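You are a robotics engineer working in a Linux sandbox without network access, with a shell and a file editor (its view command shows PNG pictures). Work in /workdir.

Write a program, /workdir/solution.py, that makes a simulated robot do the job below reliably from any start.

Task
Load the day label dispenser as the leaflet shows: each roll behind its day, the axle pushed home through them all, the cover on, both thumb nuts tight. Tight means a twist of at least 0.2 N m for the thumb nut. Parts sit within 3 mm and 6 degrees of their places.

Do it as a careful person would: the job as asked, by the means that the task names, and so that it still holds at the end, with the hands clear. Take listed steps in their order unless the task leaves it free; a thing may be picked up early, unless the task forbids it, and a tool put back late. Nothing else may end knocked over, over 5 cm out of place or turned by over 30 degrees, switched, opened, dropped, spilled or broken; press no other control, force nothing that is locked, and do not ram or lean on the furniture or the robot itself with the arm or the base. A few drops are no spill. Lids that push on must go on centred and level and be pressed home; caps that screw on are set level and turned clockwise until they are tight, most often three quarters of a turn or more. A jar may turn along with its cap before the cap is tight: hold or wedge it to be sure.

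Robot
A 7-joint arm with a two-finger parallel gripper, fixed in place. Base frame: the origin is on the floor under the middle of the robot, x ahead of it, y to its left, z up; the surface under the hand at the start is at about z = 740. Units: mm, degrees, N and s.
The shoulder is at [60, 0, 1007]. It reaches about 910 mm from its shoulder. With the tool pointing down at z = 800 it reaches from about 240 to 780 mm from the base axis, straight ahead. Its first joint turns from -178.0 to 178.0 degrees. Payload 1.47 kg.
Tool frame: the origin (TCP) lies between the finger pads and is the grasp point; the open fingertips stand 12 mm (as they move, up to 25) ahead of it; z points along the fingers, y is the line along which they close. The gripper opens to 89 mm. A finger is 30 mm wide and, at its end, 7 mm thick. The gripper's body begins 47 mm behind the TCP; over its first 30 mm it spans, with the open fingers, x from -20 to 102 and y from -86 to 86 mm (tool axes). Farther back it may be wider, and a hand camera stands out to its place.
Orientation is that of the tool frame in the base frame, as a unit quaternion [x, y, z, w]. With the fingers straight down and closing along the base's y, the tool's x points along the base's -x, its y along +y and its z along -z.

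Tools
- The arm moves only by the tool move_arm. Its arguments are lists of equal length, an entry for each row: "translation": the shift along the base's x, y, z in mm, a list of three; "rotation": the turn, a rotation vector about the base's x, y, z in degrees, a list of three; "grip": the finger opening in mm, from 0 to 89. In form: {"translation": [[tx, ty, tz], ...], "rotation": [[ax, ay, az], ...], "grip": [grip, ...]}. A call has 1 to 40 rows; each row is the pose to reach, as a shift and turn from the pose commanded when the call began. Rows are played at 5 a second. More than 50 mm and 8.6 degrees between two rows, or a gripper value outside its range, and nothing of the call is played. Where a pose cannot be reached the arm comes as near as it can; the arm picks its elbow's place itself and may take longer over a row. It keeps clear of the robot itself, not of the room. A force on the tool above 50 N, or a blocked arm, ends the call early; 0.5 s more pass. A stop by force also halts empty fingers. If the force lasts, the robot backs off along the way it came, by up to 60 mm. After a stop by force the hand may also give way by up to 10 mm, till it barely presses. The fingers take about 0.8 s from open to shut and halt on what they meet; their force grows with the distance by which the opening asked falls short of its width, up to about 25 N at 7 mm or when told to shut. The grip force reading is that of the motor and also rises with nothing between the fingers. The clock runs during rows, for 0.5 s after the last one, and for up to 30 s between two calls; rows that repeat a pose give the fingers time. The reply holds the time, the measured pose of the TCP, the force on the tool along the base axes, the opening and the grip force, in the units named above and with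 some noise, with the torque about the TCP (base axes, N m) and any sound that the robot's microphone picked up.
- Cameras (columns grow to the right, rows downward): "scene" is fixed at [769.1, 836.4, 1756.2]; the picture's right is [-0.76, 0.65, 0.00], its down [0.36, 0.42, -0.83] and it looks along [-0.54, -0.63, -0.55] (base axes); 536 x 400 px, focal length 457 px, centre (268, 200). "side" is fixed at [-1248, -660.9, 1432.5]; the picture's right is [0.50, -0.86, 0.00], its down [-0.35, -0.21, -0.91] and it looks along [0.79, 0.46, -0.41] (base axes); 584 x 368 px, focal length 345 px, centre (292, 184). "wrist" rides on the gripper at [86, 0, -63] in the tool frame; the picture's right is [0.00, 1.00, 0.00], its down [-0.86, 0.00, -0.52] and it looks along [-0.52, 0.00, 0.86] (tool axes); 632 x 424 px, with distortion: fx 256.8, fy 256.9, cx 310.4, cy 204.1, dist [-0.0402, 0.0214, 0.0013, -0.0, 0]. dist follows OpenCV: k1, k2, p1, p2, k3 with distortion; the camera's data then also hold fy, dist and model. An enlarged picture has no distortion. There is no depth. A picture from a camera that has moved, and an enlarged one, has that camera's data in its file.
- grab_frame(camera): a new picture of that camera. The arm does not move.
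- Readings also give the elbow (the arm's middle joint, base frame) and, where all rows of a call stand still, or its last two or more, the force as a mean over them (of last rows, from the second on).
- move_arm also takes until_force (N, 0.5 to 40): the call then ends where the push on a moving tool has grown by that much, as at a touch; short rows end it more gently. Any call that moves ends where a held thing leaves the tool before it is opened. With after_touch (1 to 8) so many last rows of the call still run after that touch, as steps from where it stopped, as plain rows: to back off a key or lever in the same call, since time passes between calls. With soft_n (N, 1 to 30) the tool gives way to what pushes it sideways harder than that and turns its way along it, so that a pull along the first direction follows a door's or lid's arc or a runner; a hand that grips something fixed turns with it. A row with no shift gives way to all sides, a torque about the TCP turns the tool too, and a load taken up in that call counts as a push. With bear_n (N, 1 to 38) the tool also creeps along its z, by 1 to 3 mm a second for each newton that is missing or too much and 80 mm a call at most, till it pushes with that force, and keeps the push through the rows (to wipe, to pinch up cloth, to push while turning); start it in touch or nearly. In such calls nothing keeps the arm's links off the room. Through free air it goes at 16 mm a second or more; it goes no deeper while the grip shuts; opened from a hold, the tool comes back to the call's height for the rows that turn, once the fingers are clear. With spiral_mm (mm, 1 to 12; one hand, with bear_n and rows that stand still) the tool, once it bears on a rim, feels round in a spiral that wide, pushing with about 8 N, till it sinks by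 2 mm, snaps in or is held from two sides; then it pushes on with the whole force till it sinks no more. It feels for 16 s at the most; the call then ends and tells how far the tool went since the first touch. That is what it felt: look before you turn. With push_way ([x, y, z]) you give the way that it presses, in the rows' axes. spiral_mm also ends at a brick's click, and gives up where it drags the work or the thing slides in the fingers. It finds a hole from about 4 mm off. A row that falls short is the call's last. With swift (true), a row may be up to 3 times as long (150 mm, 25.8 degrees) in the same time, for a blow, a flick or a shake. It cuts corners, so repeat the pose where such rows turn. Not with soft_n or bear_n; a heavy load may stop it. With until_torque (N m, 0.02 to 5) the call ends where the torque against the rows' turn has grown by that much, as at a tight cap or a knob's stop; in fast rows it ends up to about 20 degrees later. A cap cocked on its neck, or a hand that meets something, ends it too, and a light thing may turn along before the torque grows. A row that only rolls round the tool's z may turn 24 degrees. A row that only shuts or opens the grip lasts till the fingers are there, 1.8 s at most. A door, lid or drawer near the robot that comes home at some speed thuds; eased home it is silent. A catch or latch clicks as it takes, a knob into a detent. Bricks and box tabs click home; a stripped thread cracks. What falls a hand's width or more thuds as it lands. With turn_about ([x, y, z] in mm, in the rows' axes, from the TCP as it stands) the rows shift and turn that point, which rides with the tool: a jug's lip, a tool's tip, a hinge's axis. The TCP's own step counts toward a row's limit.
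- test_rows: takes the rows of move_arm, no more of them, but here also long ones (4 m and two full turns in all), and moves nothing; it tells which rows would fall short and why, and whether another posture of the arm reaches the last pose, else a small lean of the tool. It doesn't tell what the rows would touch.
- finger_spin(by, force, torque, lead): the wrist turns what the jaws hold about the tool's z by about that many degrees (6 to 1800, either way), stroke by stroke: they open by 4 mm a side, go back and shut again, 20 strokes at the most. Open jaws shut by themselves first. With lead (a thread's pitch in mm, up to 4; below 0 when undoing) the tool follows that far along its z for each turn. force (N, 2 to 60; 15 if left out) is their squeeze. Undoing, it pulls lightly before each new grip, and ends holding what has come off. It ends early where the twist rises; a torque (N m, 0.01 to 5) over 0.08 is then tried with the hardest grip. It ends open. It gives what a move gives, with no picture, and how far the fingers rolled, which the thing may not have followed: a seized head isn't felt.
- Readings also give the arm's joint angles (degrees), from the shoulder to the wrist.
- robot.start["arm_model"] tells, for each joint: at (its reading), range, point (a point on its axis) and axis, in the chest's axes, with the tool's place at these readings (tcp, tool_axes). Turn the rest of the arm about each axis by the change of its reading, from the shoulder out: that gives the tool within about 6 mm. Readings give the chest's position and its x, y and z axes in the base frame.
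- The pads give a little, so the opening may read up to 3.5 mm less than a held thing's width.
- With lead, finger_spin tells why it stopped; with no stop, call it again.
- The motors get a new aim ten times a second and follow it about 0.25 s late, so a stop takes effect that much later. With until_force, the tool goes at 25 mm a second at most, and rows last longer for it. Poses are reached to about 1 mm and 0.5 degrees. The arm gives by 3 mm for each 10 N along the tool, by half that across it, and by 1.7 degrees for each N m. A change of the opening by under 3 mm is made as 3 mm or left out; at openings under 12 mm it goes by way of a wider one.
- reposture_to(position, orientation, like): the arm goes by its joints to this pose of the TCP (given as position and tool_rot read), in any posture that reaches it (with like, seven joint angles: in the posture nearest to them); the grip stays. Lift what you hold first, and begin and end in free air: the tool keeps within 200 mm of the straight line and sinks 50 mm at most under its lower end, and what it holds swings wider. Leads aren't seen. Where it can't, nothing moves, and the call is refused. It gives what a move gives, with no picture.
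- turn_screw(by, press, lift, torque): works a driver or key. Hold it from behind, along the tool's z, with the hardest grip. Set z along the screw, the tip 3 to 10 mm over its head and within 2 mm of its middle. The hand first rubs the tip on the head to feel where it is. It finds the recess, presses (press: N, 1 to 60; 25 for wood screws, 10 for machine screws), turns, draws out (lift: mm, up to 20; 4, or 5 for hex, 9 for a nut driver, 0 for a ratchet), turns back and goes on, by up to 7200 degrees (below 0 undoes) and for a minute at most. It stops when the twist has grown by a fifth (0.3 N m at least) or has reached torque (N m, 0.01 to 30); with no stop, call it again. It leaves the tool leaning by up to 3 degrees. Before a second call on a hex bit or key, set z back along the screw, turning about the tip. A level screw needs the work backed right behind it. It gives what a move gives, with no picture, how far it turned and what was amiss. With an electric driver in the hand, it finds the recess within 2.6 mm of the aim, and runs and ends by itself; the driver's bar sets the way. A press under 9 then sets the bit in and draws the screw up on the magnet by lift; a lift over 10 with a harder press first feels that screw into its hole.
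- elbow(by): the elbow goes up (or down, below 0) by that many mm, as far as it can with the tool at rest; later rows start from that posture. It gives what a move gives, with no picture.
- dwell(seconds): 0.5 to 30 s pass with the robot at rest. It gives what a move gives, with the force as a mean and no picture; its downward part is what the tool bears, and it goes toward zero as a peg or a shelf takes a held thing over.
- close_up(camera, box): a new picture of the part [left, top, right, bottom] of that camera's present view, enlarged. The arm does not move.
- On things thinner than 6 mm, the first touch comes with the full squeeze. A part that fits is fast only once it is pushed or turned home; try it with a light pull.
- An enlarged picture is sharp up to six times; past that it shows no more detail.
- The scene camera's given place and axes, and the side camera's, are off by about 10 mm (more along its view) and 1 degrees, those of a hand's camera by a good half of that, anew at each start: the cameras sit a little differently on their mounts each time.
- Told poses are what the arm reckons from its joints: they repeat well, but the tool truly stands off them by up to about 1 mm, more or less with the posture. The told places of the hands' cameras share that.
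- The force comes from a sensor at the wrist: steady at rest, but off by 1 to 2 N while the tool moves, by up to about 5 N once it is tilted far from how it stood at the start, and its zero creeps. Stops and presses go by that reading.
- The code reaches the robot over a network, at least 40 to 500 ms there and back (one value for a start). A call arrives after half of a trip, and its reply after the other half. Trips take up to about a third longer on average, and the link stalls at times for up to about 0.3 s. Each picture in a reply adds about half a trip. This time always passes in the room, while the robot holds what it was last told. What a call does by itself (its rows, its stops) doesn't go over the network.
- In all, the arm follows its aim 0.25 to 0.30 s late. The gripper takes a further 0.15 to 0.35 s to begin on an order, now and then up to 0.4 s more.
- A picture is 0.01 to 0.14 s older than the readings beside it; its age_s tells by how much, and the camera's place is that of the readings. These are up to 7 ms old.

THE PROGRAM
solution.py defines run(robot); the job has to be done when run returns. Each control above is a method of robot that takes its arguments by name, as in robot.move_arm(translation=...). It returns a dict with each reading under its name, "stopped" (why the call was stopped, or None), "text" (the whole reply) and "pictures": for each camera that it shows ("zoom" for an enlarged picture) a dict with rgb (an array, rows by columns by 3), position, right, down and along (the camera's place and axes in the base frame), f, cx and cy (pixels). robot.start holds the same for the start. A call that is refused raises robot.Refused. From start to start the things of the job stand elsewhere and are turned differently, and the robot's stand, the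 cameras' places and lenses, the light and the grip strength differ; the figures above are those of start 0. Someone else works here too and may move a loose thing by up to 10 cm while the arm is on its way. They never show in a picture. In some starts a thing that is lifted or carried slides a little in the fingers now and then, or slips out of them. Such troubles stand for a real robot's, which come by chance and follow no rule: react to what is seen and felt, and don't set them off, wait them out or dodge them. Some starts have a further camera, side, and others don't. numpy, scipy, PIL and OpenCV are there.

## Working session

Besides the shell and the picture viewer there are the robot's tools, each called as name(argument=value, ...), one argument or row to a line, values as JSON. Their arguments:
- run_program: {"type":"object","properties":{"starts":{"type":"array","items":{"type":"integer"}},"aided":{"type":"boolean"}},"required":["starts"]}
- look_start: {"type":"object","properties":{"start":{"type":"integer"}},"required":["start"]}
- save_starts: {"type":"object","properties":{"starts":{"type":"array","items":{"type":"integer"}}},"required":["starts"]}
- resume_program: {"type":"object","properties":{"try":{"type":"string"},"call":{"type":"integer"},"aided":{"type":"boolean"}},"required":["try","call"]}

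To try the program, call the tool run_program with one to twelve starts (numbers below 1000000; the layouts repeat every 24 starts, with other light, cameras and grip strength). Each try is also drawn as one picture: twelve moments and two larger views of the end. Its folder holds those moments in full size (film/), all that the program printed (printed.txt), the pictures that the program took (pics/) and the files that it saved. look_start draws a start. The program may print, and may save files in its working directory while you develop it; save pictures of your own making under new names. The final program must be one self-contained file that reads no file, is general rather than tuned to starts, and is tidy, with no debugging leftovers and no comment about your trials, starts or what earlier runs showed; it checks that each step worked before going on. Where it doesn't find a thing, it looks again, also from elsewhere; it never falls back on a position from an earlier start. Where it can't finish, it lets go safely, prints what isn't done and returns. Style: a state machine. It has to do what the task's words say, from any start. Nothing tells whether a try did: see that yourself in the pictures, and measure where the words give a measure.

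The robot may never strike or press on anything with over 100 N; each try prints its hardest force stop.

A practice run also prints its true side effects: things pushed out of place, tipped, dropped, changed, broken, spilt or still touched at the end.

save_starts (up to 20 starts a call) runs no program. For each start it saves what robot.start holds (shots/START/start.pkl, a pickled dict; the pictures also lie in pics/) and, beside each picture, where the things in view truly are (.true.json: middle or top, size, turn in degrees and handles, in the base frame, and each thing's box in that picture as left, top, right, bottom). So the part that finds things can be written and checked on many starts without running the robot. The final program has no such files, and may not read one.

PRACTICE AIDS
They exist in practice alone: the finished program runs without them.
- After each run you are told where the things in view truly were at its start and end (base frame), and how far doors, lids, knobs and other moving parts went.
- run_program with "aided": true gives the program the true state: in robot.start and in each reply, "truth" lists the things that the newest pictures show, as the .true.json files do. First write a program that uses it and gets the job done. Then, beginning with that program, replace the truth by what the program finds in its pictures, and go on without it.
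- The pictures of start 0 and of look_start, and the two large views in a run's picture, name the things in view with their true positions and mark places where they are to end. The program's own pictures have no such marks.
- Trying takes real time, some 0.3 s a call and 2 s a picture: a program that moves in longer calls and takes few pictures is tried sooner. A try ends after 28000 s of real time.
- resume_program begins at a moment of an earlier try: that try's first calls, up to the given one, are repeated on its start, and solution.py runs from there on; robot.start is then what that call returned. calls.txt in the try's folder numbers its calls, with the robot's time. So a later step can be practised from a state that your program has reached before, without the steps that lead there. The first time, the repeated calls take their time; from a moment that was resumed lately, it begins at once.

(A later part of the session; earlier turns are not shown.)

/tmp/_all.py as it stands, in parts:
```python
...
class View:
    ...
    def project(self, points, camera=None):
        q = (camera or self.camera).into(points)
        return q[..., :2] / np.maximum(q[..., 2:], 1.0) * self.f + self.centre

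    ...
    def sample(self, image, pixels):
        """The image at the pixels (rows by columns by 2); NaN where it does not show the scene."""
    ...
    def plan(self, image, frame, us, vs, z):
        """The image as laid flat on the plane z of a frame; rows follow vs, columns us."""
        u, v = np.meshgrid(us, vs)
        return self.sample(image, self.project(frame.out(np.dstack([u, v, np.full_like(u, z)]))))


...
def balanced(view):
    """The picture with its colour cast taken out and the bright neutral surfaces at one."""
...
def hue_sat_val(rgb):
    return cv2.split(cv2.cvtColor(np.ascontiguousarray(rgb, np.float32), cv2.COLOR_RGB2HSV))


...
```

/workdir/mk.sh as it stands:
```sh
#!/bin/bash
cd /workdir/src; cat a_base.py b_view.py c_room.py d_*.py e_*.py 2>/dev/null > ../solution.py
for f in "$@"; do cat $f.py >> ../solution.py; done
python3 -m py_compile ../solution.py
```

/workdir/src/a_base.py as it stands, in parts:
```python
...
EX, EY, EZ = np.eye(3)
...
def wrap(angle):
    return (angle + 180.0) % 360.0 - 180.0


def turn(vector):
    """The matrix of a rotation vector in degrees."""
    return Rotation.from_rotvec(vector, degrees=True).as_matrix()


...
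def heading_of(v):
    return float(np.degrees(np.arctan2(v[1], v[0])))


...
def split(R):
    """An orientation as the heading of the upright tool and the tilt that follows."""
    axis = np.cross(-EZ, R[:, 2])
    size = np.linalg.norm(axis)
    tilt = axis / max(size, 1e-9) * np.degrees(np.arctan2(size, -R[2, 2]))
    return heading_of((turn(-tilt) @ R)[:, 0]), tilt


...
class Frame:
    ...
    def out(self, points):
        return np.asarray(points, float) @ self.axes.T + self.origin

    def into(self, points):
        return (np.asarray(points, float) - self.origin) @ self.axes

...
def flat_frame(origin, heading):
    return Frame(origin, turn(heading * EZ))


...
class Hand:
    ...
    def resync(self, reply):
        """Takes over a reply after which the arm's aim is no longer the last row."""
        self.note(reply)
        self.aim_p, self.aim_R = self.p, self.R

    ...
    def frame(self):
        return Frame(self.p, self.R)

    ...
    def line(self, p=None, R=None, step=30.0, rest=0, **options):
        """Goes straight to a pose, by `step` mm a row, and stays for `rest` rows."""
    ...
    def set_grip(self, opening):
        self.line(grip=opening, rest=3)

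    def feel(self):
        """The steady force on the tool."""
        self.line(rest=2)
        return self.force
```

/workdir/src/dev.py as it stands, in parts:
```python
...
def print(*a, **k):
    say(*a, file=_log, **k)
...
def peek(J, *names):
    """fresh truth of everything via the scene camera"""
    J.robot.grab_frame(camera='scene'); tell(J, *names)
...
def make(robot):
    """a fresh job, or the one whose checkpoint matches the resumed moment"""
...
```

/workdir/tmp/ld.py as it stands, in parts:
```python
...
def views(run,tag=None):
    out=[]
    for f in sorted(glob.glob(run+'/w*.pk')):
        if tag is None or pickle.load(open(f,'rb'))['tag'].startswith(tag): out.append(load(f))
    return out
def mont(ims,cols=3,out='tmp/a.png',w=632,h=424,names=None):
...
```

```bash
cd /workdir && cat > src/x6.py <<'E'
def run(robot):
    J, state = make(robot); robot = J.robot; H = J.hand
    for k in range(4):
        r = robot.finger_spin(by=1800, force=15, torque=0.35, lead=1.0); H.resync(r)
        if r['stopped']: break
    peek(J, 'thumb')
    print(H.reply['joint angles'], H.reply["joints allow a turn about the tool's z of"], heading_of((J.frame.axes.T @ H.R)[:, 0]))
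    H.feel(); H.set_grip(0); H.feel(); h0 = heading_of(H.R[:, 0])
    for k in range(26):
        H.line(R=turn(-(1 if k < 6 else 4) * EZ) @ H.aim_R, rest=2); robot.grab_frame(camera='scene')
        print('     aim', round(wrap(heading_of(H.aim_R[:, 0]) - h0), 1), 'got', round(wrap(heading_of(H.R[:, 0]) - h0), 1), [t['yaw'] for t in robot.fresh if t['name'] == 'thumb nut' and t['centre'][2] > 800], H.reply['text'][H.reply['text'].index('chest axes'):].split('\n')[1:])
E
./mk.sh dev h x6
```

```text
(no output)
```

resume_program(
  try="017_start1",
  call=242,
  aided=true,
)

```text
start 1: the program crashed; ended at 599 s after 4 calls; force stops 0; side effects: none; picture: runs/019_start1/film.png
truly, at the start (base frame, mm): blue label roll middle [570.0, -343.0, 770.0], turned 0.0 degrees; yellow label roll middle [656.0, -259.0, 770.0], turned 0.0 degrees; red label roll middle [570.0, -399.0, 770.0], turned 0.0 degrees; brown label roll middle [570.0, -231.0, 770.0], turned 0.0 degrees; green label roll middle [656.0, -371.0, 770.0], turned 0.0 degrees; orange label roll middle [570.0, -287.0, 770.0], turned 0.0 degrees; black label roll middle [656.0, -315.0, 770.0], turned 0.0 degrees; axle rod middle [421.0, -94.0, 748.0], turned 22.0 degrees; clear cover middle [691.0, 57.0, 755.0], turned -79.0 degrees; thumb nut middle [473.0, -265.0, 748.0], turned -72.0 degrees; thumb nut middle [380.0, -232.0, 748.0], turned -95.0 degrees
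truly, at the end (base frame, mm): blue label roll middle [604.0, 68.0, 786.0], turned 0.0 degrees; yellow label roll middle [604.0, 38.0, 786.0], turned 0.0 degrees; red label roll middle [603.0, 7.0, 786.0], turned 0.0 degrees; brown label roll middle [604.0, -24.0, 786.0], turned 0.0 degrees; green label roll middle [603.0, -56.0, 786.0], turned 0.0 degrees; orange label roll middle [604.0, -86.0, 786.0], turned 0.0 degrees; black label roll middle [603.0, -117.0, 786.0], turned 0.0 degrees; clear cover middle [605.0, -24.0, 821.0], turned -90.0 degrees; thumb nut middle [605.0, 92.0, 832.0], turned -103.0 degrees; thumb nut middle [380.0, -232.0, 748.0], turned -95.0 degrees; spacer sleeve middle [650.0, 340.0, 752.0], turned -90.0 degrees; bearing ring middle [550.0, 340.0, 745.0], turned -90.0 degrees; spindle nut middle [750.0, 340.0, 749.0], turned -90.0 degrees; day label leaflet middle [895.0, -69.0, 873.0], turned -94.0 degrees
resume from /workdir/runs/017_start1/c0242.ck 0.20000000000000284
Traceback (most recent call last):
  File "solution.py", line 776, in run
    print(H.reply['joint angles'], H.reply["joints allow a turn about the tool's z of"], heading_of((J.frame.axes.T @ H.R)[:, 0]))
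                                   ~~~~~~~^^^^^^^^^^^^^^^^^^^^^^^^^^^^^^^^^^^^^^^^^^^^^
KeyError: "joints allow a turn about the tool's z of"
```

```bash
cd /workdir && d=$(ls -d runs/*/ | tail -1); echo $d; cut -c1-250 $d/log.txt | grep -v "225.9" | awk '/aim/{print prev " " $0; next} {if (NR<9) print; prev=$0; sub(/.*M=/,"M=",prev)}'
```

```text
runs/019_start1/
   [243 t=512.0] finger_spin {'by': 1800, 'force': 15, 'torque': 0.35, 'lead': 1.0} p=[117.    0.2 114.5] F=[-0.2 -0.3 -0.1] M=[ 0.04 -0.01 -0.02] w=39.2 gf=0.1  {'fingers rolled': 1140.0, 'strokes': 7} 
   [244 t=574.0] finger_spin {'by': 1800, 'force': 15, 'torque': 0.35, 'lead': 1.0} p=[117.9   0.1 111.7] F=[-0.2  0.3  0. ] M=[ 0.09 -0.07 -0.01] w=39.2 gf=0.0  {'fingers rolled': 930.0, 'strokes': 6} 
   [245 t=598.8] finger_spin {'by': 1800, 'force': 15, 'torque': 0.35, 'lead': 1.0} p=[118.    0.6 111.2] F=[-0.1 -0.2  0. ] M=[ 0.02 -0.03  0.  ] w=39.2 gf=0.0 the twist at the wrist rose to the torque asked for {'fingers rolled': 107.0, 'strokes': 
   TRUE thumb nut [115.9   0.4  91.9] yaw 166.9 tilt 0 [824.0, 840.0]  
```

```bash
cd /workdir && cat > src/x6.py <<'E'
def run(robot):
    J, state = make(robot); robot = J.robot; H = J.hand
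    H.resync(robot.start); H.grip = H.width
    print(H.reply['joint angles'], heading_of((J.frame.axes.T @ H.R)[:, 0]))
    H.feel(); H.set_grip(0); H.feel(); h0 = heading_of(H.R[:, 0])
    for k in range(22):
        H.line(R=turn(-(1 if k < 6 else 5) * EZ) @ H.aim_R, rest=2); robot.grab_frame(camera='scene')
        print('     aim', round(wrap(heading_of(H.aim_R[:, 0]) - h0), 1), 'got', round(wrap(heading_of(H.R[:, 0]) - h0), 1), [t['yaw'] for t in robot.fresh if t['name'] == 'thumb nut' and t['centre'][2] > 800], H.reply['text'][H.reply['text'].index('chest axes'):].split('\n')[1:])
E
./mk.sh dev h x6
```

```text
(no output)
```

resume_program(
  try="019_start1",
  call=245,
  aided=true,
)

```text
start 1: the program ran to its end; ended at 637 s after 47 calls; force stops 0; side effects: dl nut0 is still touched; picture: runs/020_start1/film.png
truly, at the start (base frame, mm): blue label roll middle [570.0, -343.0, 770.0], turned 0.0 degrees; yellow label roll middle [656.0, -259.0, 770.0], turned 0.0 degrees; red label roll middle [570.0, -399.0, 770.0], turned 0.0 degrees; brown label roll middle [570.0, -231.0, 770.0], turned 0.0 degrees; green label roll middle [656.0, -371.0, 770.0], turned 0.0 degrees; orange label roll middle [570.0, -287.0, 770.0], turned 0.0 degrees; black label roll middle [656.0, -315.0, 770.0], turned 0.0 degrees; axle rod middle [421.0, -94.0, 748.0], turned 22.0 degrees; clear cover middle [691.0, 57.0, 755.0], turned -79.0 degrees; thumb nut middle [473.0, -265.0, 748.0], turned -72.0 degrees; thumb nut middle [380.0, -232.0, 748.0], turned -95.0 degrees
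truly, at the end (base frame, mm): blue label roll middle [604.0, 68.0, 786.0], turned 0.0 degrees; yellow label roll middle [604.0, 38.0, 786.0], turned 0.0 degrees; red label roll middle [603.0, 7.0, 786.0], turned 0.0 degrees; brown label roll middle [604.0, -24.0, 786.0], turned 0.0 degrees; green label roll middle [603.0, -56.0, 786.0], turned 0.0 degrees; orange label roll middle [604.0, -86.0, 786.0], turned 0.0 degrees; black label roll middle [603.0, -117.0, 786.0], turned 0.0 degrees; clear cover middle [605.0, -24.0, 821.0], turned -90.0 degrees; thumb nut middle [605.0, 92.0, 832.0], turned -110.0 degrees; thumb nut middle [380.0, -232.0, 748.0], turned -95.0 degrees; spacer sleeve middle [650.0, 340.0, 752.0], turned -90.0 degrees; bearing ring middle [550.0, 340.0, 745.0], turned -90.0 degrees; spindle nut middle [750.0, 340.0, 749.0], turned -90.0 degrees; day label leaflet middle [895.0, -69.0, 873.0], turned -94.0 degrees
resume from /workdir/runs/017_start1/c0242.ck 9.339999999999954
```

```bash
cd /workdir && d=$(ls -d runs/*/ | tail -1); echo $d; cut -c1-250 $d/log.txt | grep -v "225.9" | awk '/aim/{print prev " " $0; next} {if (NR<5) print; prev=$0; sub(/.*p=/,"p=",prev)}'
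```

```text
runs/020_start1/
[24.8, 23.9, -16.4, 106.3, 7.4, 50.8, 64.2] -149.32877028097036
   [243 t=600.0] 3  p=[118.1   0.7 111.1] F=[-0.1 -0.3  0.1] M=[ 0.04 -0.01  0.  ] w=39.2 gf=0.0   
   [244 t=601.9] 4  p=[118.1   0.7 111.1] F=[-0.1 -0.2  0.4] M=[-0.27 -0.16  0.02] w=25.9 gf=28.1   
   [245 t=603.2] 3  p=[118.1   0.7 111.1] F=[-0.1 -0.1  0.7] M=[-0.25 -0.14  0.03] w=25.9 gf=28.0   
p=[118.1   0.7 111. ] F=[-0.6 -0.2  0.3] M=[0.24 0.02 0.23] w=25.9 gf=28.5         aim -1.2 got -0.7 [-104.0] []
p=[118.2   0.7 111. ] F=[-0.3 -0.2  0.3] M=[-0.16 -0.06  0.23] w=26.5 gf=27.6         aim -2.2 got -2.0 [-104.0] []
p=[118.3   0.7 111. ] F=[-0.1 -0.1  0.4] M=[-0.26 -0.08  0.23] w=26.5 gf=28.0         aim -3.2 got -2.8 [-104.0] []
p=[118.3   0.8 110.9] F=[-0.4 -0.1  0.2] M=[ 0.22 -0.01  0.29] w=26.5 gf=27.6         aim -4.2 got -4.0 [-105.0] []
p=[118.3   0.7 110.9] F=[-0.3 -0.2  0.4] M=[-0.13 -0.1   0.27] w=26.5 gf=27.8         aim -5.2 got -4.7 [-105.0] []
p=[118.4   0.8 110.8] F=[-0.1 -0.1  0.2] M=[ 0.12 -0.01  0.28] w=26.5 gf=27.6         aim -6.2 got -5.9 [-105.0] []
p=[118.6   0.7 110.8] F=[ 0.3 -0.3 -0.1] M=[-0.02 -0.01  0.19] w=26.7 gf=27.7         aim -11.2 got -11.0 [-106.0] []
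p=[117.8   0.3 110.8] F=[ 0.7 -1.2 -0.1] M=[-0.05 -0.07  0.19] w=26.7 gf=28.6         aim -16.2 got -15.7 [-106.0] []
p=[118.2   0.3 110.6] F=[ 0.3 -0.8  0.2] M=[-0.05 -0.11  0.09] w=26.7 gf=27.6         aim -21.2 got -21.1 [-106.0] []
p=[118.9   0.3 110.9] F=[ 1.7 -1.1 -0.2] M=[ 0.19 -0.05  0.  ] w=26.5 gf=27.6         aim -26.2 got -26.1 [-106.0] []
p=[119.7   0.1 110.5] F=[ 2.9 -1.9 -0. ] M=[ 0.29 -0.13  0.16] w=25.9 gf=28.1         aim -31.2 got -30.8 [-106.0] []
p=[119.8  -0.1 110.2] F=[ 3.1 -4.3 -0.1] M=[ 0.08 -0.14  0.3 ] w=26.5 gf=27.8         aim -36.2 got -35.7 [-106.0] []
p=[119.3  -0.3 110. ] F=[ 3.  -4.1 -0. ] M=[ 0.07 -0.21  0.31] w=26.5 gf=28.0         aim -41.2 got -40.9 [-109.0] []
p=[118.8  -0.3 109.8] F=[ 1.7 -3.8 -0.1] M=[ 0.02 -0.12  0.21] w=26.7 gf=28.1         aim -46.2 got -45.9 [-109.0] []
p=[118.3  -0.3 109.5] F=[ 2.1 -4.4 -0.1] M=[-0.19 -0.05  0.19] w=26.7 gf=27.9         aim -51.2 got -51.0 [-109.0] []
p=[117.3  -0.1 109.5] F=[ 0.8 -3.8  0. ] M=[ 0.08 -0.   -0.01] w=26.7 gf=27.4         aim -56.2 got -56.3 [-109.0] []
p=[116.6   0.2 109.4] F=[-0.7 -3.7  0.2] M=[ 0.06 -0.13  0.06] w=26.5 gf=28.1         aim -61.2 got -61.2 [-109.0] []
p=[116.5   0.3 109.5] F=[-2.1 -1.  -0. ] M=[ 0.09 -0.1   0.23] w=25.9 gf=27.8         aim -66.2 got -65.7 [-109.0] []
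p=[117.3  -0.  109.7] F=[-2.4 -2.4 -0.1] M=[-0.11  0.13  0.33] w=26.5 gf=27.3         aim -71.2 got -70.9 [-110.0] []
p=[117.7  -0.5 109.6] F=[-2.1 -4.7 -1. ] M=[-0.12  0.03  0.2 ] w=26.7 gf=27.8         aim -76.2 got -75.9 [-110.0] []
p=[117.4  -0.1 109.6] F=[-1.9 -2.9 -0.2] M=[0.03 0.02 0.17] w=26.7 gf=27.8         aim -81.2 got -80.9 [-110.0] []
p=[117.4  -0.3 109.6] F=[-2.2 -4.  -0.7] M=[-0.08  0.12  0.13] w=26.7 gf=28.0         aim -86.2 got -86.4 [-110.0] []
```

```bash
cd /workdir && cat > /tmp/q.py <<'E'
exec(open('tmp/ld.py').read())
runs=sorted(glob.glob('runs/00[67]_*'))
for r in runs:
    V=views(r,'survey'); v=V[1]; w=V[3]
    def white(v):
        rgb = cv2.GaussianBlur(v.rgb.astype(np.float32), (0, 0), 0.8); b=balanced(v); return np.median(rgb[b[...,1]>.1]/b[b[...,1]>.1],axis=0)
    b=balanced(v); s=r[5:]+' '+str(white(v).round())+str(white(w).round())+' '
    for t in v.truth:
        if 'roll' in t['name']:
            c=np.array(t['centre']); a=np.radians(np.arange(-50,51,5.))
            P=np.array([v.D.into(c)+[x,26*np.sin(k),26*np.cos(k)] for x in (-10.5,10.5) for k in a])
            col=np.nanmedian(v.sample(b,v.project(v.D.out(P))[None])[0],axis=0)
            h,sa,va=[x.item() for x in hue_sat_val(col[None,None])]
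            s+='%s %3.0f %.2f %.2f | '%(t['name'][:3],h,sa,va)
    col=np.nanmedian(v.plan(b,v.D,np.arange(-370,-210,3.),np.arange(-20,0,3.),4).reshape(-1,3),axis=0); s+='tray %3.0f %.2f %.2f '%tuple(x.item() for x in hue_sat_val(col[None,None]))
    b=balanced(w)
    for t in w.truth:
        if 'cover' in t['name']:
            col=np.nanmedian(w.plan(b,flat_frame(t['centre'],t['yaw']),np.arange(-120,120,3.),np.arange(-20,20,3.),3).reshape(-1,3),axis=0); s+='cov %3.0f %.2f %.2f'%tuple(x.item() for x in hue_sat_val(col[None,None]))
    print(s)
ims=[]
for r in runs[:12]:
    v=views(r,'axle')[0]
    t=[t for t in v.truth if 'axle' in t['name']][0]
    ims.append(np.nan_to_num(v.plan(v.rgb,flat_frame(t['centre'],t['yaw']+180),np.arange(-150,150,.45),np.arange(-24,24,.45),0)).astype(np.uint8))
mont(ims,2,w=667,h=107)
E
python3 /tmp/q.py
```

```text
006_start0 [189. 186. 174.][209. 205. 192.] blu 220 0.70 1.10 | yel  53 0.57 1.26 | red   1 0.68 1.09 | bro  23 0.42 0.74 | gre 137 0.57 0.88 | ora  26 0.66 1.24 | bla 234 0.09 0.37 | tray 192 0.28 0.67 cov 214 0.18 0.89
006_start14 [186. 180. 161.][188. 182. 164.] blu 220 0.68 1.09 | yel  51 0.64 1.17 | red   2 0.64 1.07 | bro  24 0.47 0.67 | gre 136 0.55 0.83 | ora  26 0.71 1.15 | bla 252 0.05 0.30 | tray 192 0.28 0.60 cov 213 0.18 0.86
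006_start4 [207. 209. 207.][219. 221. 221.] blu 220 0.66 1.04 | yel  54 0.51 1.16 | red   0 0.66 1.08 | bro  25 0.30 0.72 | gre 138 0.55 0.89 | ora  26 0.56 1.11 | bla 219 0.11 0.41 | tray 192 0.28 0.68 cov 212 0.18 0.90
007_start1 [210. 209. 195.][208. 208. 194.] blu 220 0.69 1.10 | yel  54 0.54 1.20 | red   1 0.65 1.08 | bro  23 0.42 0.75 | gre 136 0.54 0.89 | ora  26 0.62 1.20 | bla 227 0.09 0.42 | tray 191 0.28 0.67 cov 212 0.18 0.92
007_start11 [227. 231. 225.][225. 228. 223.] blu 220 0.68 1.06 | yel  58 0.49 1.11 | red   1 0.66 1.07 | bro  22 0.37 0.73 | gre 136 0.53 0.88 | ora  30 0.59 1.09 | bla 217 0.10 0.40 | tray 191 0.27 0.68 cov 211 0.18 0.92
007_start12 [168. 167. 161.][174. 173. 167.] blu 221 0.68 1.08 | yel  53 0.52 1.17 | red   1 0.68 1.10 | bro  22 0.34 0.71 | gre 136 0.54 0.86 | ora  26 0.61 1.17 | bla 224 0.09 0.40 | tray 192 0.29 0.67 cov 212 0.18 0.86
007_start13 [202. 199. 188.][234. 230. 218.] blu 220 0.67 1.04 | yel  51 0.62 1.20 | red   2 0.60 1.03 | bro  22 0.44 0.67 | gre 139 0.53 0.85 | ora  27 0.67 1.12 | bla 224 0.08 0.34 | tray 192 0.29 0.62 cov 211 0.18 0.90
007_start15 [205. 190. 171.][231. 215. 196.] blu 222 0.65 1.10 | yel  55 0.43 1.09 | red   2 0.67 1.07 | bro  23 0.31 0.70 | gre 134 0.51 0.81 | ora  26 0.60 1.10 | bla 332 0.02 0.39 | tray 192 0.26 0.66 cov 212 0.17 0.85
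007_start2 [217. 221. 217.][199. 204. 201.] blu 220 0.61 0.94 | yel  55 0.46 0.94 | red   1 0.65 0.95 | bro  22 0.29 0.67 | gre 130 0.50 0.67 | ora  28 0.55 1.00 | bla 205 0.14 0.40 | tray 192 0.28 0.67 cov 212 0.19 0.87
007_start3 [201. 197. 190.][206. 202. 195.] blu 220 0.68 1.09 | yel  52 0.57 1.24 | red   1 0.65 1.09 | bro  23 0.42 0.73 | gre 137 0.55 0.90 | ora  26 0.62 1.21 | bla 225 0.11 0.41 | tray 192 0.28 0.68 cov 213 0.18 0.87
007_start5 [178. 176. 164.][186. 184. 171.] blu 219 0.69 0.99 | yel  51 0.63 1.22 | red   1 0.62 1.03 | bro  24 0.47 0.68 | gre 139 0.54 0.85 | ora  27 0.67 1.12 | bla 223 0.11 0.39 | tray 193 0.29 0.67 cov 213 0.18 0.90
007_start6 [192. 194. 192.][207. 209. 207.] blu 220 0.67 1.07 | yel  51 0.62 1.23 | red   1 0.63 1.04 | bro  21 0.41 0.69 | gre 138 0.53 0.83 | ora  26 0.67 1.16 | bla 231 0.09 0.37 | tray 192 0.29 0.64 cov 213 0.18 0.89
007_start7 [235. 230. 213.][230. 226. 209.] blu 220 0.67 1.08 | yel  56 0.58 1.06 | red   2 0.58 1.04 | bro  23 0.43 0.72 | gre 140 0.49 0.83 | ora  31 0.59 1.07 | bla 215 0.10 0.40 | tray 193 0.28 0.67 cov 214 0.18 0.90
007_start8 [210. 203. 187.][216. 208. 193.] blu 220 0.66 1.09 | yel  54 0.53 1.19 | red   1 0.63 1.08 | bro  22 0.41 0.75 | gre 137 0.52 0.89 | ora  26 0.59 1.17 | bla 228 0.08 0.41 | tray 192 0.27 0.68 cov 212 0.17 0.88
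007_start9 [193. 190. 174.][194. 191. 175.] blu 220 0.70 1.08 | yel  53 0.53 1.23 | red   2 0.68 1.08 | bro  22 0.39 0.73 | gre 136 0.53 0.88 | ora  26 0.64 1.23 | bla 237 0.06 0.40 | tray 192 0.28 0.67 cov 213 0.19 0.95
```

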